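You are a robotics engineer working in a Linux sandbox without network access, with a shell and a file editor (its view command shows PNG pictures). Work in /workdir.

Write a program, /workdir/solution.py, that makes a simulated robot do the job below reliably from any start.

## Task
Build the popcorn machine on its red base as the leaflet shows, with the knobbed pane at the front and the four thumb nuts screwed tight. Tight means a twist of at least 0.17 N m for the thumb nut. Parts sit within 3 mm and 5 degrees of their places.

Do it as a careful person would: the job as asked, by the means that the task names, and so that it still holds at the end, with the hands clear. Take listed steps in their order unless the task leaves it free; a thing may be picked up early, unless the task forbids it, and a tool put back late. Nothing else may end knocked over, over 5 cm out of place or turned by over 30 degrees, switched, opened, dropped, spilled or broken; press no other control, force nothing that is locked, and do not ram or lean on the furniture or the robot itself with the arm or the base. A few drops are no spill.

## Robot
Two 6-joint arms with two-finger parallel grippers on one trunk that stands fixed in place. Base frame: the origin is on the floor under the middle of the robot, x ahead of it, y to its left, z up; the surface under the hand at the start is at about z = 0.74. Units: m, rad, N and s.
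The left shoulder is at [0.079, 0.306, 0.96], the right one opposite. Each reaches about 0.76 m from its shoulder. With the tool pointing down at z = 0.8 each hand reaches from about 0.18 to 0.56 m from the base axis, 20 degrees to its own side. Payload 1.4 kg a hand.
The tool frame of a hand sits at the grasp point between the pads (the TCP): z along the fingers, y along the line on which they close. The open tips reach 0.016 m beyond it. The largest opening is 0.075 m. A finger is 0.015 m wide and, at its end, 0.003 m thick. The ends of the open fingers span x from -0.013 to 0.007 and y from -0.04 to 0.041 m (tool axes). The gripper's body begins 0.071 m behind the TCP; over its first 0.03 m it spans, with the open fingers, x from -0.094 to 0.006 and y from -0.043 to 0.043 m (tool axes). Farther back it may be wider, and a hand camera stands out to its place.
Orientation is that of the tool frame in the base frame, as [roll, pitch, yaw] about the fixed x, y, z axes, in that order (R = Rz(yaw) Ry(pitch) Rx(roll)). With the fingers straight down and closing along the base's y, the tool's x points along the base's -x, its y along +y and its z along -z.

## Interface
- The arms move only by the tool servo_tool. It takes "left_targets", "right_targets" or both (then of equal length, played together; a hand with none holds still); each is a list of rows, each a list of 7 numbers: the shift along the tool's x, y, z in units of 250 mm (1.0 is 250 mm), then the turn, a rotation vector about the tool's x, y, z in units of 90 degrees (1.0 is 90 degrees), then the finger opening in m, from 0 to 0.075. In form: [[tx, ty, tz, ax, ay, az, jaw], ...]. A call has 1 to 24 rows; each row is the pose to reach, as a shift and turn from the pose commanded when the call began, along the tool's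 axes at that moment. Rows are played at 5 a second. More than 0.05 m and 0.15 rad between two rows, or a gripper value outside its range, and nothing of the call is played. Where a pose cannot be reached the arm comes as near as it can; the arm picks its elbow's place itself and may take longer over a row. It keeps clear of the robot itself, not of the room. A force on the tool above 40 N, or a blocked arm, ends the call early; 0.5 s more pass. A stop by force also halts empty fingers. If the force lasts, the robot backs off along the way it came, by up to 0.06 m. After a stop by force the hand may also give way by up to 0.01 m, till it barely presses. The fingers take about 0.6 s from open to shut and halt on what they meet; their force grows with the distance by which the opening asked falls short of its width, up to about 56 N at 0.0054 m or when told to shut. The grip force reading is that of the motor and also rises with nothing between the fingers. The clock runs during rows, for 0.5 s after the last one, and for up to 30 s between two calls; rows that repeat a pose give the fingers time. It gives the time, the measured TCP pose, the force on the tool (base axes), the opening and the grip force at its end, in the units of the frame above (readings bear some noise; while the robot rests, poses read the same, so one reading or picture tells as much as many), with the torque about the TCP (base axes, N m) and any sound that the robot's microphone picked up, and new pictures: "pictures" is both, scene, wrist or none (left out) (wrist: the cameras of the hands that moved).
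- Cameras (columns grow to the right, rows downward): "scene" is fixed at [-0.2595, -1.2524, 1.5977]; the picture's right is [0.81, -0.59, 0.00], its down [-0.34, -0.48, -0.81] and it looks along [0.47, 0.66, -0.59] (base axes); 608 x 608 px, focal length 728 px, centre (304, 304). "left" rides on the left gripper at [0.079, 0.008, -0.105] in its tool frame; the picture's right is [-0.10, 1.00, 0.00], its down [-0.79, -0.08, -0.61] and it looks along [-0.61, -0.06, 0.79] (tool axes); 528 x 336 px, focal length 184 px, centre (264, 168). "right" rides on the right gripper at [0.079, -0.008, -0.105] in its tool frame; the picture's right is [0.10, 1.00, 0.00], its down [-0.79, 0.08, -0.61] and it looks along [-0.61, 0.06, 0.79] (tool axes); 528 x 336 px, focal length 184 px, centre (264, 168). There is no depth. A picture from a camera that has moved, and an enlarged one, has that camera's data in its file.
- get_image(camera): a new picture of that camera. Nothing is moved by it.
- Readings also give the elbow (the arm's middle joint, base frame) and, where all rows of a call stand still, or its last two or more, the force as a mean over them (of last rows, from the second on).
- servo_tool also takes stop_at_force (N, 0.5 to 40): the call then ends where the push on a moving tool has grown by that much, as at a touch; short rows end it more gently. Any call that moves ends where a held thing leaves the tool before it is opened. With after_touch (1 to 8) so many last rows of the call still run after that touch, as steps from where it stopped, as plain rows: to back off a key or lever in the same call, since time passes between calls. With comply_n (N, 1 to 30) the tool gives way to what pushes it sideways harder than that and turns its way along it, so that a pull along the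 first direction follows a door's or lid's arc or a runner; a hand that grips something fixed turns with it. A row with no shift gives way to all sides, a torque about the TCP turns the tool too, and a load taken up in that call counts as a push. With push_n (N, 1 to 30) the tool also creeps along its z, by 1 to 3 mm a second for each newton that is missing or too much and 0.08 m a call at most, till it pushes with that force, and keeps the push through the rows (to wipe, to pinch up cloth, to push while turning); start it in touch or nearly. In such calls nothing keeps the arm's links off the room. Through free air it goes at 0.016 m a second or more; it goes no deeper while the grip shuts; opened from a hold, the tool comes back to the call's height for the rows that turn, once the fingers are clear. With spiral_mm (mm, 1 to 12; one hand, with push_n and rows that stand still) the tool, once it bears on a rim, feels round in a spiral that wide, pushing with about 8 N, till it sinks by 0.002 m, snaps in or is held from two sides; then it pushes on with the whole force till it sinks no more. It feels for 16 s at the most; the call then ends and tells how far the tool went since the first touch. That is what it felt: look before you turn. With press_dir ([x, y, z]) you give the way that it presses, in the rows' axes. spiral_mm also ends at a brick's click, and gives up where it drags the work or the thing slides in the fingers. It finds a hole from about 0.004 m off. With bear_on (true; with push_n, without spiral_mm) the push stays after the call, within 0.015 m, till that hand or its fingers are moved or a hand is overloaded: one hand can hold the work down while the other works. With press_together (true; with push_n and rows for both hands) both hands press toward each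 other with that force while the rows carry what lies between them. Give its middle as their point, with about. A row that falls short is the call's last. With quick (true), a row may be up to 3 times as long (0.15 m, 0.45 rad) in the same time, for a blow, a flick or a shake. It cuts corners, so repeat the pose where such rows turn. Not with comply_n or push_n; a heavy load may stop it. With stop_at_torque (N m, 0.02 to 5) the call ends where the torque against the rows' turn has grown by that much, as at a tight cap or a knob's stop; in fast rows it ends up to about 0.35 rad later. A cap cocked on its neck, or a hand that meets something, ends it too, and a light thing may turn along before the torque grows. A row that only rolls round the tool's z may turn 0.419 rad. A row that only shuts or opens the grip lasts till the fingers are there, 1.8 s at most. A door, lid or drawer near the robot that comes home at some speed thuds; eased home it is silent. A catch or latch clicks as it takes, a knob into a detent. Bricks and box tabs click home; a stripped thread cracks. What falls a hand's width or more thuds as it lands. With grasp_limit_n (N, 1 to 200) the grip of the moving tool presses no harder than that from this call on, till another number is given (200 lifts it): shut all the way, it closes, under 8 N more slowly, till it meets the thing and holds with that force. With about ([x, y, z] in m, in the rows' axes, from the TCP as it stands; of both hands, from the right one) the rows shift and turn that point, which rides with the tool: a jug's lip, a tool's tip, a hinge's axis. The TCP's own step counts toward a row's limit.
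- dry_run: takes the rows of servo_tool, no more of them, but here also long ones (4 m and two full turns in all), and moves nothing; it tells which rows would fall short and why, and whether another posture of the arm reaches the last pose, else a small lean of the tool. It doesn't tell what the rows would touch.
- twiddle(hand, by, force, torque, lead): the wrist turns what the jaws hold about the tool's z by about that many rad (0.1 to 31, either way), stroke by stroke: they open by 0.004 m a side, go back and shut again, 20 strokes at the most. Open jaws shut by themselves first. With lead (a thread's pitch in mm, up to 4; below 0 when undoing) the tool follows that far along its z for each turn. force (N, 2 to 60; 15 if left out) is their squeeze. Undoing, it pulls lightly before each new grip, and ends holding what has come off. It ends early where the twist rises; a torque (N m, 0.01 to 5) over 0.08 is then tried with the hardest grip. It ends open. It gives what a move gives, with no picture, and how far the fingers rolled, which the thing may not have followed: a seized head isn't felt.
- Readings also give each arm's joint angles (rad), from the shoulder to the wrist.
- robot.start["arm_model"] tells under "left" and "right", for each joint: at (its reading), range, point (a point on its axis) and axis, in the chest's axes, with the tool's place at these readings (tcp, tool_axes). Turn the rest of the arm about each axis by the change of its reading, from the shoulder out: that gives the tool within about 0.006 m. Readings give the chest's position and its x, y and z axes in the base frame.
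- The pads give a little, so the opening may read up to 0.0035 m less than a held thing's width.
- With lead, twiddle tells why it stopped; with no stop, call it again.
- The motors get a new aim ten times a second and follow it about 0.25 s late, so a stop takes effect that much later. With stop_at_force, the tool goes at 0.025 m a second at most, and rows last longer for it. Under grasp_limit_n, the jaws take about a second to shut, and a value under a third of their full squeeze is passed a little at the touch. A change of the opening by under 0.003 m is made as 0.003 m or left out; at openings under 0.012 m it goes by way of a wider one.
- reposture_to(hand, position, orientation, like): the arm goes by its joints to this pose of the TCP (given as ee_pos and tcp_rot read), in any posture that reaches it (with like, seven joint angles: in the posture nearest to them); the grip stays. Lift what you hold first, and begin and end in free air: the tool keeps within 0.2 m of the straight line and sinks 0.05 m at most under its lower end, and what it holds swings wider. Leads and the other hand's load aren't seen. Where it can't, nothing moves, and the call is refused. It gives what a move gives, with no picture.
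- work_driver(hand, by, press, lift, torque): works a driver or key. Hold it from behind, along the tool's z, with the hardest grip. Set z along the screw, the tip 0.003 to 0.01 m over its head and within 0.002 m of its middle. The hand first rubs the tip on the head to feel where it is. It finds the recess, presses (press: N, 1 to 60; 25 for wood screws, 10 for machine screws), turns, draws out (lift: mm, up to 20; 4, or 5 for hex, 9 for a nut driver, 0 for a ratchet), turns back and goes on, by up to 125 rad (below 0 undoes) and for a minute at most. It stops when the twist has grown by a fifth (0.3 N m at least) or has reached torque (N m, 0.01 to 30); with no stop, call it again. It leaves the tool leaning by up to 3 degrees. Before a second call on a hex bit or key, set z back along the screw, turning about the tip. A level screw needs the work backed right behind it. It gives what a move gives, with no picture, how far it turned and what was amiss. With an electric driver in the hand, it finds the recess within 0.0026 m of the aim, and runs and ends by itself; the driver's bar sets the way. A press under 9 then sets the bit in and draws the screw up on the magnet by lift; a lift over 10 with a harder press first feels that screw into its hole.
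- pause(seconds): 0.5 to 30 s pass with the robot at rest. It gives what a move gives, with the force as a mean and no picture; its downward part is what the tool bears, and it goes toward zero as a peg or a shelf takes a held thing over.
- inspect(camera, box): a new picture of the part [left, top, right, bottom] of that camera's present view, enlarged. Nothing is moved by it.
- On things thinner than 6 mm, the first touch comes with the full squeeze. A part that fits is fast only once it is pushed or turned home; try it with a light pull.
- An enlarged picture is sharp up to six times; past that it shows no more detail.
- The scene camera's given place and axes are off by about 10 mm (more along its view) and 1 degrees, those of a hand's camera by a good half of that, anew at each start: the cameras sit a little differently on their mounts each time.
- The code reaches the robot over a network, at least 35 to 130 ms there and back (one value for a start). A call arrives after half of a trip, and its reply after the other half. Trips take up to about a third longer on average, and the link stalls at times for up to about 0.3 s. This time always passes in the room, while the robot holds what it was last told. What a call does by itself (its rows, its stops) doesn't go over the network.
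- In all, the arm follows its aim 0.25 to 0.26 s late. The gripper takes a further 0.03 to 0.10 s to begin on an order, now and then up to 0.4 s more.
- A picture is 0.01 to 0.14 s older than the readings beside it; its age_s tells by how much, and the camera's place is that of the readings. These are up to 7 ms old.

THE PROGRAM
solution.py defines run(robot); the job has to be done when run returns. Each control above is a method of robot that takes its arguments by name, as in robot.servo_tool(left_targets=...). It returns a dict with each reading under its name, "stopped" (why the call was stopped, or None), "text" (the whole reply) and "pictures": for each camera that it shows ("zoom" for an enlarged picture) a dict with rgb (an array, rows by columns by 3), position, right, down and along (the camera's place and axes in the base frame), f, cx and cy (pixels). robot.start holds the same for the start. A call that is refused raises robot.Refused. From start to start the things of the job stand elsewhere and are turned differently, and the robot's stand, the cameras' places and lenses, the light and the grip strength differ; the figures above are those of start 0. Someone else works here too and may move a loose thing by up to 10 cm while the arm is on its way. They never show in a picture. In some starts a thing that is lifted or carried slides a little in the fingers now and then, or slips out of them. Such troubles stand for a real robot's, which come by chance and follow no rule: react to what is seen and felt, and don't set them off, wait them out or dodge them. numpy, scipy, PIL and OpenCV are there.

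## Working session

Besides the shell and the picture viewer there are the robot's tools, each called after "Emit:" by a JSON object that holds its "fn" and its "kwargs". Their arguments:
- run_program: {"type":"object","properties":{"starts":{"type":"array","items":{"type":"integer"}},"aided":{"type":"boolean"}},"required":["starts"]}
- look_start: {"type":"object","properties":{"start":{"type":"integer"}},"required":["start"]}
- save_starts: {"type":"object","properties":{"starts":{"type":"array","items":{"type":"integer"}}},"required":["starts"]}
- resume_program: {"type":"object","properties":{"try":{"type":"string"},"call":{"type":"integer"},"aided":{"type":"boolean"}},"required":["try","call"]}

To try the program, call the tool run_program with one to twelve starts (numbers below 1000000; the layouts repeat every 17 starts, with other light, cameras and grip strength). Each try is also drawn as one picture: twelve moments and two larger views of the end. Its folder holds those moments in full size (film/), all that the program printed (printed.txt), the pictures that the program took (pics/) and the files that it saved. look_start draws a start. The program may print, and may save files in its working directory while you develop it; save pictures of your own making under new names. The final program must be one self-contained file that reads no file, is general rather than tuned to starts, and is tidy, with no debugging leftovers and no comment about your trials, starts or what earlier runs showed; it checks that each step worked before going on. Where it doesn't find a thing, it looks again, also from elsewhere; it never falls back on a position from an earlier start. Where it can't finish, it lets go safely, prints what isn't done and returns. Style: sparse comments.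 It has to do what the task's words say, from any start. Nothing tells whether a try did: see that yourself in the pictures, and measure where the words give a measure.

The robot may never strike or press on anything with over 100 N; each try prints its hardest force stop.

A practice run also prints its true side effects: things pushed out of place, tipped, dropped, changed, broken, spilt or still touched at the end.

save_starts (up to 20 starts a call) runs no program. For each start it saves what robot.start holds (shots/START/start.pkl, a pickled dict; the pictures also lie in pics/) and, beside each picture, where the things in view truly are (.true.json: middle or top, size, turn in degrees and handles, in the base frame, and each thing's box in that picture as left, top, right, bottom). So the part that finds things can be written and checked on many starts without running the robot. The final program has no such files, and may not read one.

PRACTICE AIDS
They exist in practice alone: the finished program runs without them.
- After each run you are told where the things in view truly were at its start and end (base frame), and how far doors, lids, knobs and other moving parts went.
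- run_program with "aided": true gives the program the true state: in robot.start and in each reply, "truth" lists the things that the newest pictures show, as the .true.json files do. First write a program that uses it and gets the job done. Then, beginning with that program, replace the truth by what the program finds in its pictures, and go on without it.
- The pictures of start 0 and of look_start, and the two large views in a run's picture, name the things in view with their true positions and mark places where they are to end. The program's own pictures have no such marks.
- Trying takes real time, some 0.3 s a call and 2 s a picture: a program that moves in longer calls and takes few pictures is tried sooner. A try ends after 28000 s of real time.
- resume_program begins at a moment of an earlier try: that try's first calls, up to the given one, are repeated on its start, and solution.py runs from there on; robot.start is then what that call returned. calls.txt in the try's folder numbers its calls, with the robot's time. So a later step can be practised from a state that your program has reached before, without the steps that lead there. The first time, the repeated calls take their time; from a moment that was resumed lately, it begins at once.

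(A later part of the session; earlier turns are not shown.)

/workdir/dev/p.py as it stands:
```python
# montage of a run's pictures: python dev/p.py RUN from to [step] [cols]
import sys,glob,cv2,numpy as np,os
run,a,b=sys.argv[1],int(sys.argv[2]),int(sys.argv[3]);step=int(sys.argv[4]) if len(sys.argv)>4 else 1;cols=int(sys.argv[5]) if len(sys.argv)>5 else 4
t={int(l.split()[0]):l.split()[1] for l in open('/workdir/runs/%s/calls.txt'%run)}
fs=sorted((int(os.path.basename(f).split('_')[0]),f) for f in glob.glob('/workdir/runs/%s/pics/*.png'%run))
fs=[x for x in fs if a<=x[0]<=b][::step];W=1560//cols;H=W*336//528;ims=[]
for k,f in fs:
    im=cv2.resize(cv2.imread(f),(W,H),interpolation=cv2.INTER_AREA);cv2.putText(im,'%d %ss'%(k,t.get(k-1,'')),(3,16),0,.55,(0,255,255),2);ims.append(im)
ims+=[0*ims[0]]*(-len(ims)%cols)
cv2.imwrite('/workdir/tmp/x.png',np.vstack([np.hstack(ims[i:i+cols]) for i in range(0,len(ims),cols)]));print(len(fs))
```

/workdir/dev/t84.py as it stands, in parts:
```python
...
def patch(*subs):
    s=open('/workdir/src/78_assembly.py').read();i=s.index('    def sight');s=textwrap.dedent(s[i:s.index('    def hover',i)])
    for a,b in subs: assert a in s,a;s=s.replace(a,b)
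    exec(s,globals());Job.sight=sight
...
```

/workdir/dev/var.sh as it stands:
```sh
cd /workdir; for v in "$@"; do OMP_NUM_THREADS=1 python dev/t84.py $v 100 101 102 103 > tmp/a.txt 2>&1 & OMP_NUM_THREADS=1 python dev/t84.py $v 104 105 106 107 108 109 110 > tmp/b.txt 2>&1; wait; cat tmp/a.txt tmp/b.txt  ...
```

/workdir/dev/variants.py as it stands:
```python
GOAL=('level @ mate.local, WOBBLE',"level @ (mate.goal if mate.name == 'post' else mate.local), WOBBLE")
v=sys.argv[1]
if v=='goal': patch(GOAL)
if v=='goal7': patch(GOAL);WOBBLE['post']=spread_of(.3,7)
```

```bash
cd /workdir; cat dev/t82.py | head -50; V=1 OMP_NUM_THREADS=2 timeout 550 python dev/t84.py goal 101 > tmp/a101.txt 2>&1; grep -v "fit\|sight" tmp/a101.txt | grep -v leans | grep -v "^--" | head -70
```

```text
exec(open('/workdir/dev/replay.py').read())
job,film=learned('037_start101');VERB[0]=1;R,L=job.right,job.left
job.base.put(upright((.330,-.430,.7888),np.radians(-75)))
for n,z in (('pan',-4),('heater',-.8),('pot',20.5),('stirrer',24.6),('lid',64.5)):
    t=job.named(n)[0];t.carrier,t.local,t.fitted=job.base,up(z*MM),True
for t,at in zip(job.named('post'),SOCKETS): t.carrier,t.fitted=job.base,True;t.local=t.goal=pose(np.r_[at,-27]*MM)
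job.named('roof')[0].put(upright((.447,-.678,.74),np.radians(-54)));job.named('cup')[0].put(upright((.563,-.299,.74)))
film.seek(790);R.gap=.03;L.gap=.02;job.look(R,job.base,4*NUDGED);print(job.base.pose()[:3,3]*1000)
pane=job.named('narrow pane')[0];goal=upright((.08,0,0),PI/2)
job.mates=[t for t in job.named('post') if t.goal[0,3]>0]
film.seek(834);R.q=film.pose(R,film.i);R.gap=.0005;L.gap=.021
T=inv(job.base.pose())@R.pose();print('tool in pane at goal',(inv(goal)@T)[:3,3]*1000,(inv(goal)@T)[:3,2]*100)
G=pane.kind.grips;want=inv(up(.13+.055)@goal)@T
k=norm(diff(G,want)*(1,1,1,.1,.1,.1),axis=1).argmin();print(G[k][:3,3]*1000,np.degrees(np.arccos(-G[k][2,2])),diff(G[k],want)*1000)
pane.grip,pane.carrier,pane.local,R.held=G[k],R,inv(G[k]),pane
def do(k,at):
    film.seek(k);R.q=film.pose(R,film.i);L.q=film.pose(L,film.i+2);print('--',k)
    try: job.sight(pane,at)
    except Lost as e: print(e)
    print('   corner',apply(job.where(),at)*1000,'roll',(job.where()[0,2]*1000).round(),'base',job.base.pose()[:3,3]*1000)
h=.059*X
for k,at in((834,0*h),(840,0*h),(845,-h),(852,-h),(861,h),(866,h),(883,-h),(890,-h),(895,-h),(903,-h),(910,-h),(915,-h),(920,-h),(931,-h),(941,h),(948,h)): do(k,at)
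pickle.dump(None,open('/dev/null','wb'));overlay([int(a) for a in sys.argv[1:]],4) if sys.argv[1:] else 0
101 0 834 the narrow pane is not where it was
    101 0 840  [ 58.5  -0.4 142.5] [-58.6   2.3 143.4] [ 0.7  1.9 -0.1 -0.6]
    101 0 845  [-59.5  -2.  139. ] [ 54.7  -4.6 161.3] [ 1.5  2.3 -0.  -0.2]
    101 0 852  [-58.   -1.6 130.8] [ 59.   -4.9 156.2] [ 0.5  2.4  2.4 -1.3]
    101 0 861 lodged [-58.1   4.8 119.3] [ 55.4   3.4 129.1] [ 3.8  1.9 -0.4 -0. ]
    101 0 866 lodged [-56.8   3.6 122.7] [ 60.    1.3 133. ] [ 0.8  2.3  0.1 -0.1]
    101 0 883  [-58.   -4.3 131.4] [ 60.5  -7.6 154.1] [ 0.6  2.   3.5 -0.9]
    101 0 890  [-51.2  -7.4 131.9] [ 60.3 -10.4 154.6] [ 3.   2.3 -1.1 -0.5]
    101 0 895  [-52.9  -5.1 129.4] [ 63.2  -7.  151.2] [-0.3  1.7 -0.2 -0.2]
    101 0 903  [-57.2   1.1 129.3] [ 59.1  -3.5 152.3] [ 0.1  3.   0.7 -0.2]
    101 0 910  [-56.9   1.6 126.3] [ 56.5  -3.8 149.6] [ 1.2  2.5 -1.  -1.5]
    101 0 915  [-57.7   1.  130.9] [ 55.   -3.  155.5] [ 2.5  3.   0.  -0.7]
    101 0 920  [-57.3   0.6 132. ] [ 55.6  -4.4 157. ] [ 2.   2.7 -0.3 -1.1]
    101 0 931  [-53.8  -6.  129. ] [ 60.7 -10.  152.4] [ 0.6  2.8 -0.4 -0.7]
    101 0 941 lodged [-56.   -4.8 122. ] [ 58.2  -7.3 134.1] [ 2.6  2.  -0.7  0.1]
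    101 0 948 lodged [-55.3  -4.3 119.5] [ 60.7  -6.6 131. ] [ 1.4  1.5 -0.2 -0. ]
    101 0 954 lodged [-56.2  -4.  124.5] [ 59.8  -6.5 136.7] [ 2.2  1.3  0.9 -0.3]
    101 0 961 lodged [-57.3  -3.4 120.7] [ 60.6  -6.1 132.7] [-0.1  0.8  0.4 -0.7]
    101 0 1013  [ 58.2   0.3 178.9] [-58.4   2.4 178.6] [ 1.6  1.7  0.3 -0.6]
    101 0 1020  [ 58.4  -3.6 140.8] [-57.6  -1.2 141.7] [ 2.8  1.9  0.9 -0.3]
    101 0 1027  [-59.2  -5.1 136.7] [ 57.2  -8.3 162.1] [ 2.5  2.2  3.9 -0.9]
    101 0 1034  [-58.2  -5.6 136.7] [ 58.6  -9.5 161.4] [ 2.5  2.2  4.  -1. ]
    101 0 1040  [-52.9  -2.4 131.1] [ 58.2  -5.6 154.1] [ 2.6  2.1 -1.8  0.2]
    101 0 1047  [-53.6  -1.8 134.9] [ 56.   -4.5 160.7] [ 3.1  2.  -2.2 -0.2]
    101 0 1059  [ 41.4  -6.6 177.5] [-74.9  -2.8 179. ] [ 1.5  1.8 -0.1 -0.3]
    101 0 1066  [ 54.7  -6.6 138.9] [-62.2  -3.9 139.8] [ 1.4  1.3  0.3 -1. ]
    101 0 1072  [-58.6  -2.8 132.5] [ 56.5  -6.6 157.1] [ 0.2  1.9 -0.1 -1.8]
    101 0 1084  [-56.6  -5.7 133.4] [ 58.9  -8.3 157. ] [ 0.2  1.9  0.1 -0.6]
    101 0 1097  [-60.2  -4.2 132.5] [ 55.   -8.3 156.2] [-0.1  2.  -0.5 -1.7]
    101 0 1113  [-55.1  -3.9 132.3] [ 60.3  -7.9 155.3] [-0.1  2.2 -0.4 -1.6]
    101 0 1133  [-58.9   0.7 186.2] [ 57.2  -1.4 187.2] [ 2.6  1.8  0.8 -0.3]
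    101 0 1139  [-56.9  -0.9 140.5] [ 59.7  -3.6 140.3] [ 2.7  1.6  1.3 -1.4]
    101 0 1146  [-55.8  -4.8 136.6] [ 60.8  -7.5 162.8] [ 1.7  2.3  3.3 -1. ]
    101 0 1153  [-55.6  -5.5 134.9] [ 61.5  -8.8 160.5] [ 1.9  2.   4.  -1.5]
    101 0 1160  [-55.5  -5.7 136.6] [ 61.3  -9.6 162.2] [ 1.9  2.8  3.5 -1.1]
    101 0 1167  [-54.5  -5.1 131.3] [ 55.8  -6.  156.4] [ 3.8  1.4 -0.9 -0.1]
    101 0 1217  [ 55.8  -2.2 178.5] [-60.5   1.7 179. ] [ 1.6  1.9  0.1 -2.4]
    101 0 1223  [ 52.   -5.7 134.4] [-63.9  -0.4 134.7] [ 1.2  2.1 -0.9 -2.7]
    101 0 1272  [ 63.5  -1.3 186.8] [-55.4   0.6 186.6] [ 1.8  1.8  2.6 -1.1]
    101 0 1278  [ 59.3  -1.9 141.7] [-60.7   1.4 142.6] [ 1.4  1.9  3.3 -1.3]
    101 0 1294  [-66.2  -2.4 176. ] [ 50.6  -4.5 175.9] [ 1.7  1.7  0.5 -0.8]
    101 0 1300  [-59.5  -3.  137.9] [ 57.6  -5.3 137.9] [ 1.5  1.7  0.6 -0.6]
    101 0 1305  [-59.8  -5.  131.2] [ 56.   -7.5 154.9] [ 0.5  2.   0.7 -0.5]
    101 0 1312  [-58.2 -10.  135.8] [ 59.3 -12.2 161. ] [ 0.3  1.9  2.5 -0.9]
    101 0 1319  [-54.5 -11.3 141.1] [ 61.1 -12.4 164.6] [ 0.   1.6 -0.   0. ]
    101 0 1325  [-57.   -6.1 130.9] [ 61.4  -7.6 154.7] [-0.4  1.4  2.5 -0.5]
    101 0 1344  [-52.9  -1.1 126.4] [ 62.4  -3.8 149.1] [ 0.4  1.8 -0.  -0.7]
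    101 0 1349  [-50.8  -1.7 132.2] [ 62.8  -5.8 157.6] [ 0.7  2.3 -0.8 -1.5]
    101 0 1354  [-53.8  -1.9 135.1] [ 60.2  -5.9 159.8] [ 1.   2.3 -0.4 -0.6]
    101 0 1359  [-55.1  -6.1 130.5] [ 59.6  -8.8 154.3] [ 0.6  2.2 -0.2 -0.5]
    101 0 1369 lodged [-58.2  -3.1 122.1] [ 57.1  -6.9 133.4] [ 1.3  1.9 -0.9 -1. ]
    101 0 1376 lodged [-57.6  -4.6 118. ] [ 56.4  -6.3 128.5] [ 3.   1.3 -0.7  0.2]
    101 0 1383 lodged [-57.8  -4.8 117.9] [ 56.5  -6.2 128.6] [ 2.7  1.  -0.7  0.2]
    101 0 1390 lodged [-57.5  -5.1 122.3] [ 56.3  -6.7 133.6] [ 4.4  0.4  0.7 -0.1]
    101 0 1438  [-57.6   1.6 143.4] [ 58.7  -0.2 143.8] [ 2.7  1.6  1.1 -0.3]
    101 0 1445  [-57.2  -6.  132.6] [ 60.1  -9.1 159.5] [ 0.4  1.7  3.  -1.4]
    101 0 1450  [-57.4  -6.8 136.1] [ 60.   -9.9 161.2] [ 0.7  2.   2.9 -1. ]
    101 0 1457  [-57.2  -7.  136.8] [ 60.3  -9.8 161.3] [ 0.7  2.1  2.8 -0.6]
    101 0 1464  [-57.1  -8.8 130.8] [ 61.3 -11.3 155. ] [ 1.   1.5  4.1 -0.8]
    101 0 1475 lodged [-61.  -10.6 115.6] [ 55.3  -4.7 126. ] [2.2 0.5 1.  5.4]
    101 0 1482 lodged [-59.   -5.4 117.9] [ 56.4  -5.1 129. ] [2.4 1.3 0.2 0.3]
    101 0 1489 lodged [-58.6  -5.6 118.5] [ 56.8  -5.4 130.1] [2.7 1.  0.6 0.4]
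    101 0 1496 lodged [-57.5  -5.7 119.1] [ 56.7  -5.1 130.1] [4.1 0.5 0.8 0.4]
    101 0 1517  [-58.2  -2.  142.4] [ 58.8  -4.  143. ] [ 1.8  1.4  0.8 -1.2]
    101 0 1522  [-58.4  -4.  136. ] [ 55.9  -6.  160.6] [ 1.8  2.4  0.8 -0.3]
    101 0 1527  [-57.8  -3.8 132.4] [ 56.3  -7.9 157.3] [ 1.   2.4 -0.1 -1.9]
    101 0 1532  [-58.5  -4.4 131.3] [ 56.2  -6.8 155.7] [ 1.   2.   0.3 -0.8]
    101 0 1546  [-55.3  -3.4 132.6] [ 59.4  -6.  155.4] [ 1.   2.3  0.  -0.6]
    101 0 1554  [-58.7  -3.  133.3] [ 56.   -5.4 157.4] [ 1.2  2.5  0.5 -0.2]
    101 0 1566  [-53.4  -4.8 131.2] [ 61.3  -7.2 154.8] [ 1.   2.   0.3 -0.8]
```

```bash
cd /workdir; python dev/p.py 037_start101 1376 1379 1 2; grep -A22 -- "^-- 1376" tmp/a101.txt
```

```text
4
-- 1376
     fit 300 base/r 0.73 0.50 [-1.7  0.7 -1.4  0.1  0.3 -0.1]
     fit 301 post/r 0.64 0.40 [ -0.   -0.1   1.  -15.9  17.1  -4. ]
     fit 302 post/r 0.00 0.50 [ -0.9  -0.4   0.9 -10.1 -15.9   2.7]
     fit 303 base/l 0.67 0.96 [ 7.6  2.5  7.5  0.6  0.3 -3.4]
     fit 304 post/l 0.60 0.27 [  1.   -6.1  -1.7   6.9  17.  -15.5]
     fit 305 post/l 0.65 0.40 [-0.5  1.   0.1  0.3 -5.6 -1.2]
     fit 306 narrow pane/l 0.62 0.30 [-1.4 -0.9 -2.2 -2.8  5.8 -0.5]
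   sight [-1.9  0.8  1.  -0.6 -0.4 -2.1] [-1.7 -0.2 -2.  -0.5  6.6 -0.2] [ 7.5 -0.7  7.1 -0.4  1.2 -4.4]
   leans [array([-1.4,  3.2]), array([-0.2, -0.7])]
    101 0 1376 lodged [-57.6  -4.6 118. ] [ 56.4  -6.3 128.5] [ 3.   1.3 -0.7  0.2]
-- 1383
     fit 300 base/r 0.00 0.00 [ 0.2  0.6 -1.9 11.3 -0.7  7. ]
     fit 301 post/r 0.63 0.43 [ 2.2  1.6 -0.9 -9.8  6.6 -2.8]
     fit 302 post/r 0.00 0.50 [-1.  -0.3  1.5 14.8 -8.8  1.8]
     fit 303 base/l 0.62 0.96 [ 5.6  0.1  8.   0.2 -0.  -2.9]
     fit 304 post/l 0.60 0.31 [  2.1  -7.4  -2.4  -1.5  26.3 -11.9]
     fit 305 post/l 0.63 0.38 [-0.4  0.9  0.1  0.2 -5.3 -1.5]
     fit 306 narrow pane/l 0.61 0.30 [ 1.1 -0.3 -0.4 -1.2 -2.2 -0. ]
   sight [ 1.1  1.4 -0.5  0.6 -0.5 -1.4] [ 0.8  0.1 -0.3 -0.1 -2.1  0.3] [ 6.8 -1.3  7.8 -1.1  3.3 -3. ]
   leans [array([-1.1,  2.9]), array([-0.2, -0.7])]
    101 0 1383 lodged [-57.8  -4.8 117.9] [ 56.5  -6.2 128.6] [ 2.7  1.  -0.7  0.2]
-- 1390
```

View /workdir/tmp/x.png

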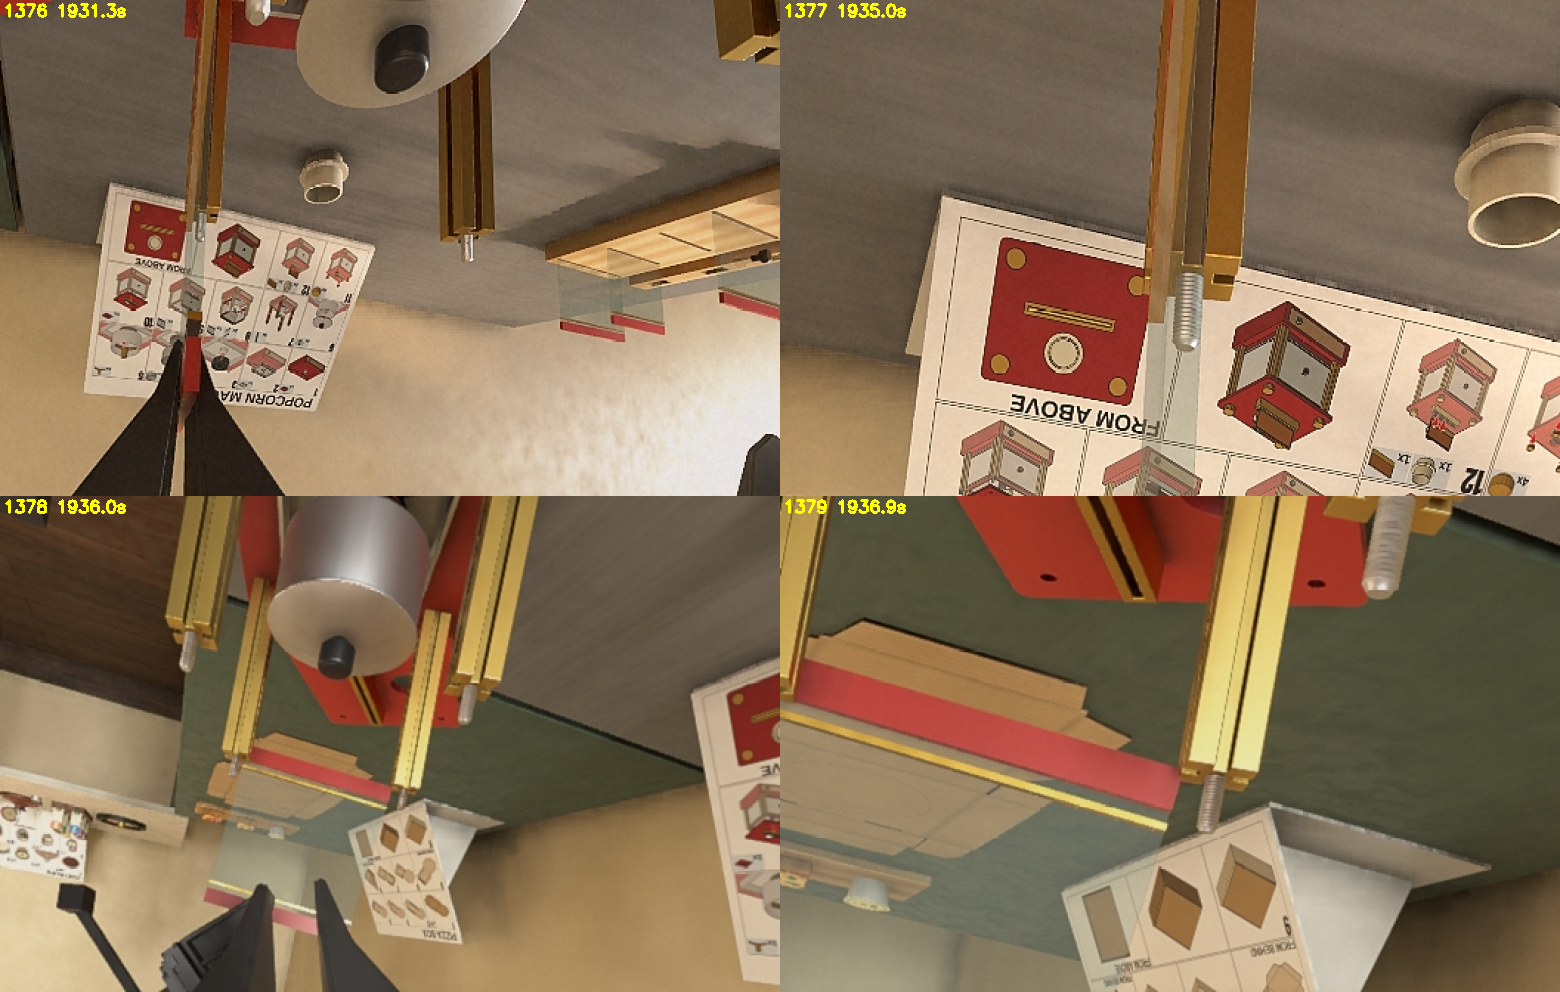

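```bash
cd /workdir; cat >> dev/variants.py <<'E'
GATE=("abs(found[0] - expected)[2, 3] < 0.008","abs(found[0] - expected)[2, 3] < (0.012 if arm is self.left else 0.008)")
if v=='gate': patch(GOAL,GATE)
E
cp -r src tmp/src_var; sed -i 's#/workdir/src/78#/workdir/tmp/src_var/78#' dev/t84.py; cat dev/fake.py | head -30; (bash dev/var.sh goal7 gate > tmp/var2.txt 2>&1 &) ; sleep 45; echo started
```

```text
exec(open('/workdir/dev/load.py').read())
import time,types
def log(*a): pass
def fakejob(path='/workdir/runs/013_start7/cp_learn.pkl',cls=None):
    n,things,arms,rest,start=pickle.load(open(path,'rb'));robot=types.SimpleNamespace(start=start);job=(cls or Job)(robot);vars(job).update(rest)
    for d in things:
        t=Thing(d['name'],None,None);vars(t).update(d);job.things.append(t)
        if d['shape'] is None: t.kind=KINDS[t.name];t.shape=t.kind.shape
        else: t.kind=None;t.shape=Shape();vars(t.shape).update(d['shape'])
    def deref(c): return c and(getattr(job,c[1]) if c[0]=='arm' else job.things[c[1]])
    for t in job.things: t.carrier=deref(t.carrier)
    for k,d in arms.items(): a=getattr(job,k);vars(a).update(d);a.held=deref(a.held)
    job.base=job.named('base')[0];return job
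from lay import layout
NAMES={'popcorn machine base':'base','steel pan':'pan','heater ring':'heater','popping pot':'pot','brass stirrer':'stirrer','popping pot lid':'lid','corner post':'post','serving pane':'knobbed pane','machine roof':'roof','popcorn sign':'sign','kernel cup':'cup','thumb nut':'nut'}
def fakeworld(k):
    job=fakejob();job.things=[];job.table=.74
    for a in(job.left,job.right): a.offset=a.offset*0;a.shift=np.zeros(3)
    for t in layout(k):
        n=NAMES.get(t['name'],t['name']);c=t['centre'];yaw=np.radians(t['yaw'])
        if n=='sign':
            R=upright((c[0],c[1],.74),yaw)
            for (name,rack,_,slots),T in zip(RACKS,(R,upright((c[0]+.1,c[1]+.155,.74),yaw))):
                job.things.append(Thing(name,rack,T))
                for kind,at in slots: job.add(kind,T@pose(np.array(at)*MM))
            job.table_edge=c[0]-.138
        elif n in KINDS and 'pane' not in n and n!='post': job.add(n,upright((c[0],c[1],.74+KINDS[n].floor+.002*(n=='roof')),yaw))
    job.base=job.named('base')[0];return job
def loadfit(run,k):
    f=sorted(glob.glob('/workdir/runs/%s*/fits/*_%s.pkl'%(run,k)))[0];d=pickle.load(open(f,'rb'));name,T,prior,score,pics=d[:5];views=[]
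started
```

```bash
cd /workdir; for d in runs/03[2-7]_*; do echo "$(basename $d): $(grep -h -i 'slip\|fell\|dropped\|left the\|Stopped:\|Not done\|is built\|not where' $d/printed.txt | grep -v '^Setback' | cut -c1-90 | tr '\n' '|' | cut -c1-330)"; done; cat src/40_arm.py | sed -n 1,185p
```

```text
032_start10: 
032_start11: 
032_start13: 
032_start6: 
032_start8: 
032_start9: 
033_start0: 
033_start12: 
033_start14: 
033_start15: 
033_start16: 
033_start2: 
033_start5: 
033_start7: 
034_start23: 
034_start25: 
034_start26: 
034_start27: 
034_start28: 
034_start29: 
034_start30: 
034_start31: 
034_start32: 
034_start35: 
034_start37: 
034_start38: 
035_start34: 
035_start36: 
035_start39: 
035_start40: 
035_start41: 
035_start42: 
035_start45: 
035_start46: 
035_start48: 
035_start50: 
035_start54: 
035_start55: 
036_start39: 
036_start42: 
036_start48: 
036_start50: 
036_start55: 
036_start57: 
036_start60: 
036_start61: 
036_start64: 
036_start66: 
036_start68: 
036_start70: 
037_start100: The popcorn machine is built.|
037_start101: Stopped: the narrow pane could not be held over its place|Not done: sign, knobbed pane, narrow pane, narrow pane, wide pane, roof, cup, nut, nut, nu|
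037_start102: The popcorn machine is built.|
037_start103: The popcorn machine is built.|
037_start104: The popcorn machine is built.|
037_start105: The popcorn machine is built.|
037_start106: The popcorn machine is built.|
037_start107: The popcorn machine is built.|
037_start108: The popcorn machine is built.|
037_start109: The popcorn machine is built.|
037_start110: The popcorn machine is built.|
037_start111: Stopped: the heater could not be brought within reach|Not done: sign, knobbed pane, narrow pane, narrow pane, wide pane, post, post, post, post,|
# ---------------------------------------------------------------- one arm

OPEN = 0.075
STIFFNESS = np.array([80, 80, 80, 10, 10, 10])
DEADBAND = np.array([5.5, 12, 7.5, 6, 6, 7.5]) * 1e-3
GIVE = np.array([0, 0.8, 1.1, 4, 3.5, 0]) * 1e-3
BEND = np.array([0.08, 0.07, 0.09, 0.04, 0.035, 0.03])
SAG = np.array([10, 45, 35, 80, 80, 50]) * 1e-3
LASH = np.array([1.9, 0, 0, 0, 0, 1.1]) * 1e-3
ARM_BALLS = [(1, (0, 0, z), 0.05) for z in (0, .07, .14, .2, .264)]
ARM_BALLS += [(2, (-.06, 0, z), 0.04) for z in (0, .06, .12, .18, .245)] + [(3, (0, 0, .074), 0.048)]


class Arm:
    """Moves one arm by its joints and keeps the difference between read and true angles."""

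    def __init__(self, robot, name):
        self.robot, self.name, self.side = robot, name, 1 if name == 'left' else -1
        self.aim, self.bias = None, np.zeros(3)
        self.read(robot.start)
        self.given_mount = inv(self.read_pose) @ self.camera_of(robot.start['pictures'][name])
        self.mount, self.offset, self.give, self.shift = self.given_mount, np.zeros(6), GIVE, np.zeros(3)
        self.aim, self.first, self.in_step = self.q, self.q, False
        self.sag = np.zeros(6)
        self.jaw, self.held, self.grey = OPEN, None, np.full(3, 95.0)

    @staticmethod
    def camera_of(data):
        return pose(data['position'], Rotation.from_matrix(np.c_[data['right'], data['down'], data['along']]).as_matrix())

    def read(self, reply):
        angles = Rotation.from_euler('xyz', reply[self.name + '_tcp_rot'])
        self.read_pose = pose(reply[self.name + '_ee_pos'], angles.as_matrix())
        self.take(pose(self.bias) @ self.read_pose)
        self.gap, self.load, self.torque = (reply[self.name + key] for key in ('_finger_gap', '_ft_force', '_ft_torque'))

    def take(self, T):
        self.q = inverse(T, self.side)[0]
        if self.aim is not None:
            lag = self.aim - self.q
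            self.q -= LASH * np.tanh(lag / 0.002) + BEND * (lag - lag.clip(-DEADBAND, DEADBAND))

    def error(self, q):
        return self.offset + self.give * weight_torque(q, self.side)

    def pose(self, q=None):
        q = self.q if q is None else q
        return pose(self.shift) @ forward(q + self.error(q), self.side)

    def balls(self, q, jaw):
        """Centres and radii of spheres that fill the arm; the hand's come first."""
        F, hand = frames(q + self.error(q), self.side), hand_balls(jaw, self.side)
        links = np.stack([apply(F[link], at) for link, at, _ in ARM_BALLS], -2)
        return np.concatenate([apply(F[6], hand[:, :3]), links], -2) + self.shift, np.r_[hand[:, 3], [r for _, _, r in ARM_BALLS]]

    def joints(self, T):
        """The readings at which the tool truly has these poses, and the room left to the limits."""
        q, room = inverse(pose(-self.shift) @ T, self.side)
        q = q - self.error(q)
        return q, np.minimum(room, np.minimum(q - LOW, HIGH - q).min(-1))

    def photo(self, box=None):
        if box is None:
            data = self.robot.get_image(camera=self.name)['pictures'][self.name]
        else:
            data = self.robot.inspect(camera=self.name, box=[float(v) for v in box])['pictures']['zoom']
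        T = self.camera_of(data) @ inv(self.given_mount)
        self.bias = (T - self.read_pose)[:3, 3].clip(-0.002, 0.002)
        self.take(T)
        return Picture(data, self)

    def pixels(self, points, q=None):
        """Where points lie in the camera's whole view, and how far ahead of it."""
        lens = self.robot.start['pictures'][self.name]
        local = apply(inv(self.pose(q) @ self.mount), points)
        return lens['f'] * local[..., :2] / np.maximum(local[..., 2:], MM) + (lens['cx'], lens['cy']), local[..., 2]

    def view_size(self):
        return np.array(self.robot.start['pictures'][self.name]['rgb'].shape[1::-1])

    def close_up(self, points, most=5.0):
        size = self.view_size()
        pixels = self.pixels(points)[0].clip(0, size)
        low, high = pixels.min(0), pixels.max(0)
        span = size * np.clip(((high - low + 16) / size).max(), 1 / most, 1)
        corner = ((low + high - span) / 2).clip(0, size - span)
        return self.photo([*corner, *(corner + span)])

    def resync(self):
        """Give the arm an absolute aim: its rows are relative to the last one, and stray over long moves and stops."""
        q = self.aim.clip(LOW + 0.02, HIGH - 0.02)
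        T, s = forward(q, self.side), -self.side
        like = [s * q[0], q[1], 0, q[2], q[3], s * q[4] + PI / 2, s * q[5]]
        try:
            reply = self.robot.reposture_to(hand=self.name, position=T[:3, 3].tolist(), like=[float(a) for a in like],
                                            orientation=Rotation.from_matrix(T[:3, :3]).as_euler('xyz').tolist())
        except self.robot.Refused:
            return
        self.aim, self.in_step = q, not reply['stopped']
        self.read(reply)

    def rows_between(self, first, last):
        T = forward(np.linspace(first, last, 7), self.side)
        steps = diff(T[1:], T[:-1])
        return 6 * max(norm(steps[:, :3], axis=1).max() / 0.047, norm(steps[:, 3:], axis=1).max() / 0.142)

    def send(self, aims, jaw=None, **options):
        """Play joint aims, a row each; long steps are split. False if the arm did not get through."""
        self.jaw = self.jaw if jaw is None else float(np.clip(jaw, 0, OPEN))
        if not self.in_step:
            self.resync()
        rows = [self.aim]
        for aim in np.clip(aims, LOW + 0.005, HIGH - 0.005):
            rows += list(np.linspace(rows[-1], aim, 2 + int(self.rows_between(rows[-1], aim)))[1:])
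        for first in range(1, len(rows), 24):
            batch = np.array(rows[first:first + 24])
            steps = diff(inv(forward(self.aim, self.side)) @ forward(batch, self.side), np.eye(4))
            table = np.c_[steps[:, :3] / 0.25, steps[:, 3:] / (PI / 2), [self.jaw] * len(batch)]
            reply = self.robot.servo_tool(**{self.name + '_targets': table.tolist()}, **options)
            self.aim = batch[-1]
            self.read(reply)
            through = not reply['stopped'] and not any(key.startswith(self.name + ' hand') for key in reply)
            if not through:
                self.aim, self.in_step = self.q + self.sag, False
            if self.held and self.gap < self.held.kind.least:
                thing, self.held, self.sag = self.held, None, 0 * self.sag
                thing.put(thing.pose())
                thing.dropped = True
                raise Lost(thing)
            if not through:
                return False
        return True

    def glide(self, path, speed=1.0):
        """Follow joint waypoints, easing into and out of each leg."""
        rows, start = [], self.aim
        for goal in np.asarray(path) + self.sag:
            pace = np.r_[0.4, np.ones(int(1.09 * self.rows_between(start, goal) / speed)), 0.4]
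            rows += list(start + (np.cumsum(pace) / pace.sum())[:, None] * (goal - start))
            start = goal
        through, self.in_step = self.send(rows + rows[-1:]), False
        return through

    def levers(self, q, at):
        """Joint torques for a unit force along each axis, at a point that rides with the tool."""
        J = jacobian(q, self.side)
        return J[..., :3] + np.cross(J[..., 3:], (forward(q, self.side)[..., :3, :3] @ at)[..., None, :])

    def steer(self, poses, force=0 * Z, at=0 * Z, **options):
        """Follow tool poses, a row each, leading each joint through its friction and bearing on with the force."""
        path, way, mark, aims = self.joints(np.reshape(poses, (-1, 4, 4)))[0], np.zeros(6), self.q, []
        for q, push in zip(path, np.broadcast_to(force, (len(path), 3))):
            moved = abs(q - mark) > 0.001
            way, mark = np.where(moved, np.sign(q - mark), way), np.where(moved, q, mark)
            aims.append(q + self.sag + way * DEADBAND + self.levers(q, at) @ push / STIFFNESS)
        return self.send(aims, **options)

    def line(self, goal, step=0.012, **options):
        far = diff(goal, self.pose())
        return self.steer(between(self.pose(), goal, 2 + int(max(norm(far[:3]), norm(far[3:]) * 0.2) / step)), **options)

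    def reach(self, goal, tolerance=0.002, step=0.012):
        """Go straight to a pose in free air, learning how much the arm sags."""
        sag = self.sag
        for attempt, worst in enumerate((1, 0.018, 0.01, 0.007)):
            if not self.line(goal, step) or norm(diff(goal, self.pose())[:3]) > worst:
                break
            miss = self.joints(goal)[0] - self.q
            self.sag = (self.sag + miss ** 3 / (miss ** 2 + 0.005 ** 2)).clip(-SAG, SAG)
            if norm(diff(goal, self.pose()) * (1, 1, 1, 0.2, 0.2, 0.2)) < tolerance + 0.004 * (attempt > 1):
                return
        if norm(diff(goal, self.pose()) * (1, 1, 1, 0.2, 0.2, 0.2)) > tolerance + 0.004:
            log('  HELD', diff(goal, self.pose()) * 1000, self.sag * 1000, (self.aim - self.q) * 1000, attempt)
            self.sag = sag
            raise Trouble('the %s arm is held back' % self.name)

    def force(self, at=0 * Z):
        """The force that the tool exerts, from how far the soft joints are held back."""
        weight = 1 / (DEADBAND * STIFFNESS)
        return np.linalg.lstsq(self.levers(self.q, at) * weight[:, None], (self.aim - self.q - self.sag) / DEADBAND, rcond=None)[0]

    def grip(self, jaw, rows=4, **options):
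        return self.send([self.aim] * rows, jaw, **options)

grep: runs/032_start10/printed.txt: No such file or directory
grep: runs/032_start11/printed.txt: No such file or directory
grep: runs/032_start13/printed.txt: No such file or directory
grep: runs/032_start6/printed.txt: No such file or directory
grep: runs/032_start8/printed.txt: No such file or directory
grep: runs/032_start9/printed.txt: No such file or directory
grep: runs/033_start0/printed.txt: No such file or directory
grep: runs/033_start12/printed.txt: No such file or directory
grep: runs/033_start14/printed.txt: No such file or directory
grep: runs/033_start15/printed.txt: No such file or directory
grep: runs/033_start16/printed.txt: No such file or directory
grep: runs/033_start2/printed.txt: No such file or directory
grep: runs/033_start5/printed.txt: No such file or directory
grep: runs/033_start7/printed.txt: No such file or directory
grep: runs/034_start23/printed.txt: No such file or directory
grep: runs/034_start25/printed.txt: No such file or directory
grep: runs/034_start26/printed.txt: No such file or directory
grep: runs/034_start27/printed.txt: No such file or directory
grep: runs/034_start28/printed.txt: No such file or directory
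grep: runs/034_start29/printed.txt: No such file or directory
grep: runs/034_start30/printed.txt: No such file or directory
grep: runs/034_start31/printed.txt: No such file or directory
grep: runs/034_start32/printed.txt: No such file or directory
grep: runs/034_start35/printed.txt: No such file or directory
grep: runs/034_start37/printed.txt: No such file or directory
grep: runs/034_start38/printed.txt: No such file or directory
grep: runs/035_start34/printed.txt: No such file or directory
grep: runs/035_start36/printed.txt: No such file or directory
grep: runs/035_start39/printed.txt: No such file or directory
grep: runs/035_start40/printed.txt: No such file or directory
grep: runs/035_start41/printed.txt: No such file or directory
grep: runs/035_start42/printed.txt: No such file or directory
grep: runs/035_start45/printed.txt: No such file or directory
grep: runs/035_start46/printed.txt: No such file or directory
grep: runs/035_start48/printed.txt: No such file or directory
grep: runs/035_start50/printed.txt: No such file or directory
grep: runs/035_start54/printed.txt: No such file or directory
grep: runs/035_start55/printed.txt: No such file or directory
```

```bash
cd /workdir; ls runs/036_start39 runs/035_start34 runs/034_start23; for d in runs/03[4-6]_*; do f=$d/printed.txt; [ -f $f ] || f=$(ls $d/*.txt | grep -v calls | head -1); echo "$(basename $d): $(grep -h 'TROUBLE' $f | grep -i 'not where\|not found' | cut -c1-110 | sed 's/TROUBLE the//; s/is not where it was/LOST/' | tr '\n' '|' | cut -c1-300)"; done
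```

```text
runs/034_start23:

runs/035_start34:

runs/036_start39:
after_0.jpg
after_1.jpg
after_10.jpg
after_11.jpg
after_12.jpg
after_13.jpg
after_14.jpg
after_15.jpg
after_16.jpg
after_17.jpg
after_18.jpg
after_19.jpg
after_2.jpg
after_3.jpg
after_4.jpg
after_5.jpg
after_6.jpg
after_7.jpg
after_8.jpg
after_9.jpg
calls.txt
cp_0.pkl
cp_1.pkl
cp_10.pkl
cp_11.pkl
cp_12.pkl
cp_13.pkl
cp_14.pkl
cp_15.pkl
cp_16.pkl
cp_17.pkl
cp_18.pkl
cp_19.pkl
cp_2.pkl
cp_3.pkl
cp_4.pkl
cp_5.pkl
cp_6.pkl
cp_7.pkl
cp_8.pkl
cp_9.pkl
cp_drag.pkl
cp_learn.pkl
cp_trouble_0172.pkl
cp_trouble_0223.pkl
cp_trouble_0311.pkl
cp_trouble_1230.pkl
film
film.png
log.txt
lost_1237.png
lost_228.png
lost_235.png
printed.txt
sends.pkl
solution.py
trouble_0171.jpg
trouble_0222.jpg
trouble_0310.jpg
trouble_1229.jpg
034_start23: 
034_start25: 
034_start26: 
034_start27: 
034_start28: 
034_start29: 
034_start30: 
034_start31: 
034_start32: 
034_start35: 
034_start37: 
034_start38: 
035_start34: 
035_start36: 
035_start39: 
035_start40: 
035_start41: 
035_start42: 
035_start45: 
035_start46: 
035_start48: 
035_start50: 
035_start54: 
035_start55: 
036_start39: 
036_start42: 
036_start48: 
036_start50: 
036_start55: 
036_start57: 
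036_start60: 
036_start61: 
036_start64: 
036_start66: 
036_start68: 
036_start70: 
ls: cannot access 'runs/034_start25/*.txt': No such file or directory
ls: cannot access 'runs/034_start26/*.txt': No such file or directory
ls: cannot access 'runs/034_start27/*.txt': No such file or directory
ls: cannot access 'runs/034_start28/*.txt': No such file or directory
ls: cannot access 'runs/034_start29/*.txt': No such file or directory
ls: cannot access 'runs/034_start30/*.txt': No such file or directory
ls: cannot access 'runs/034_start31/*.txt': No such file or directory
ls: cannot access 'runs/034_start32/*.txt': No such file or directory
ls: cannot access 'runs/034_start35/*.txt': No such file or directory
ls: cannot access 'runs/034_start37/*.txt': No such file or directory
ls: cannot access 'runs/034_start38/*.txt': No such file or directory
ls: cannot access 'runs/035_start34/*.txt': No such file or directory
ls: cannot access 'runs/035_start36/*.txt': No such file or directory
ls: cannot access 'runs/035_start39/*.txt': No such file or directory
ls: cannot access 'runs/035_start40/*.txt': No such file or directory
ls: cannot access 'runs/035_start41/*.txt': No such file or directory
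ls: cannot access 'runs/035_start42/*.txt': No such file or directory
ls: cannot access 'runs/035_start45/*.txt': No such file or directory
ls: cannot access 'runs/035_start46/*.txt': No such file or directory
ls: cannot access 'runs/035_start48/*.txt': No such file or directory
ls: cannot access 'runs/035_start50/*.txt': No such file or directory
ls: cannot access 'runs/035_start54/*.txt': No such file or directory
ls: cannot access 'runs/035_start55/*.txt': No such file or directory
```

```bash
cd /workdir; for d in runs/036_*; do echo "$(basename $d): $(grep -h 'TROUBLE' $d/log.txt | cut -c1-130 | sed 's/TROUBLE the//; s/is not where it was/LOST/' | tr '\n' '|' | cut -c1-400)"; done; for d in runs/037_*; do echo "$(basename $d): $(grep -h Setback $d/printed.txt | sed 's/Setback: the//' | tr '\n' '|' | cut -c1-500)"; done
```

```text
036_start39: [172]  pan does not sit right persist>install:2261|[223]  heater LOST persist>install>fetch>pick>pick>grasp:1517|[311]  heater did not go in persist>install>seat:2222|[1230]  roof LOST persist>install>fetch>pick>pick>reach>line>steer>send>send:750|
036_start42: [312]  lid LOST persist>install>seat>approach>travel>glide>send>send:750|[428]  right arm is held back persist>install>fetch>pick>pick>grasp>reach:796|[1580]  cup LOST persist>install>fetch>pick>pick>grasp:1517|
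036_start48: [1010]  nut LOST persist>install>fetch>pick>pick>reach>line>steer>send>send:750|[1054]  nut LOST persist>install>fetch:1634|[1168]  nut was not found again persist>refind>search:2332|[1276]  nut was not found again persist>refind>search:2332|[1304]  nut LOST persist>install>fetch>turn_over>relay>pick>pick>grasp:1517|[1341]  nut LOST persist>install>fetch:1634|
036_start50: 
036_start55: [724]  right arm is held back persist>install>fetch>pick>pick>grasp>reach:796|
036_start57: 
036_start60: [259]  stirrer LOST persist>install>fetch>pick>pick>grasp:1517|[1515]  nut LOST persist>install>fetch>pick>pick>grasp:1517|
036_start61: [275]  right arm is held back persist>install>fetch>relay>pick>pick>reach:796|[746]  right arm was stopped on its way persist>install>fetch>pick>pick>grasp>view>travel:932|[917]  wide pane LOST persist>install>fetch>pick>pick>grasp:1508|[931]  wide pane LOST persist>install>fetch>pick>pick>grasp:1508|
036_start64: [174]  heater LOST persist>install>fetch>pick>pick>reach>line>steer>send>send:750|[1663]  nut LOST persist>install>fetch>pick>pick>grasp:1517|[1908]  sign LOST persist>install>seat>approach>sight:1941|
036_start66: [564]  post did not go in persist>install>seat:2222|[935]  wide pane does not sit right persist>install:2261|[998]  wide pane could not be held over its place persist>install>seat>slot>hover:1965|[1834]  cup LOST persist>install>fetch>relay>pick>pick>grasp:1517|[1966]  cup LOST persist>install>fetch>turn_over:1734|[2101]  cup was not found again persist>refind>search:2332|[2234]  cup was not found
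036_start68: [809]  wide pane did not go in persist>install>seat:2222|
036_start70: 
037_start100: 
037_start101:  narrow pane could not be held over its place| narrow pane could not be held over its place| narrow pane did not go in| narrow pane could not be held over its place| right arm is held back| right arm is held back| narrow pane could not be held over its place| narrow pane is not where it was| narrow pane is not where it was| narrow pane could not be held over its place| narrow pane did not go in| narrow pane could not be held over its place| right arm is held back| right arm is held back|
037_start102:  nut missed its stud|
037_start103:  nut is not where it was|
037_start104: 
037_start105:  nut is not where it was|
037_start106:  pan is not where it was| knobbed pane did not go in|
037_start107:  stirrer is not where it was|
037_start108:  roof did not go in|
037_start109:  right arm is held back|
037_start110:  right arm is held back| right arm was stopped on its way|
037_start111:  pan does not sit right| heater is not where it was| heater was not found again| heater is not where it was| heater was not found again| heater was not found again| heater was not found again| heater could not be brought within reach| heater could not be brought within reach| heater could not be brought within reach| heater could not be brought within reach| heater could not be brought within reach| heater could not be brought within reach|
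```

```bash
cd /workdir; cat dev/mix.sh build.sh; ls dev; grep -n "class Lost" -A8 src/*.py; grep -n "class Trouble" -A4 src/*.py; cat dev/sum.sh
```

```text
#!/bin/bash
# dev/mix.sh 'LIMIT=..;MODES={};PAIR=()'
cd /workdir; cp dev/w_mix.py dev/_w.py; echo "$1" >> dev/_w.py; ./build.sh _w.py
#!/bin/bash
# ./build.sh [wrapper.py] : concatenates src (and the development harness and a wrapper) into solution.py
cd /workdir; cat src/*.py > solution.py
if [ -n "$1" ]; then cat dev/harness.py dev/$1 >> solution.py; fi
python -m py_compile solution.py && wc -l < solution.py
__pycache__
_w.py
data.py
e1.py
ed.py
fake.py
go.sh
harness.py
kin.py
lay.py
lg.sh
load.py
m.py
mix.sh
p.py
pshapes.py
replay.py
sim.py
sum.sh
sv.py
t1.py
t10.py
t11.py
t12.py
t13.py
t14.py
t2.py
t20.py
t21.py
t22.py
t23.py
t24.py
t25.py
t26.py
t27.py
t28.py
t29.py
t3.py
t30.py
t31.py
t32.py
t33.py
t34.py
t35.py
t36.py
t37.py
t38.py
t39.py
t4.py
t40.py
t41.py
t42.py
t43.py
t44.py
t45.py
t5.py
t6.py
t7.py
t70.py
t8.py
t80.py
t81.py
t82.py
t83.py
t84.py
t85.py
t86.py
t9.py
util.py
var.sh
variants.py
vis.py
w.sh
w_a.py
w_collect.py
w_drag.py
w_dry.py
w_five.py
w_full.py
w_learn.py
w_mix.py
w_pos.py
src/10_geometry.py:27:class Lost(Trouble):
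src/10_geometry.py-28-    """A thing is not where it was thought to be."""
src/10_geometry.py-29-
src/10_geometry.py-30-    def __init__(self, thing):
src/10_geometry.py-31-        super().__init__('the %s is not where it was' % thing.name)
src/10_geometry.py-32-        self.thing = thing
src/10_geometry.py-33-
src/10_geometry.py-34-
src/10_geometry.py-35-# ---------------------------------------------------------------- poses
src/10_geometry.py:23:class Trouble(Exception):
src/10_geometry.py-24-    """A step did not work; the caller may try again."""
src/10_geometry.py-25-
src/10_geometry.py-26-
src/10_geometry.py-27-class Lost(Trouble):
#!/bin/bash
# dev/sum.sh RUN [width] : troubles of each start
for d in /workdir/runs/$1*; do [ -f $d/log.txt ] || continue
echo "== $(basename $d) $(grep -a ' END ' $d/log.txt | cut -c1-60) refused $(grep -ac REFUSED $d/log.txt)"
awk '/\] STEP /{s=$3} /\] TROUBLE|GAVE UP|Traceback|Error|TEST |turns .*False/{print "  s" s, $0}' $d/log.txt | sed 's/persist>//;s/install>//' | cut -c1-${2:-140}
done
```

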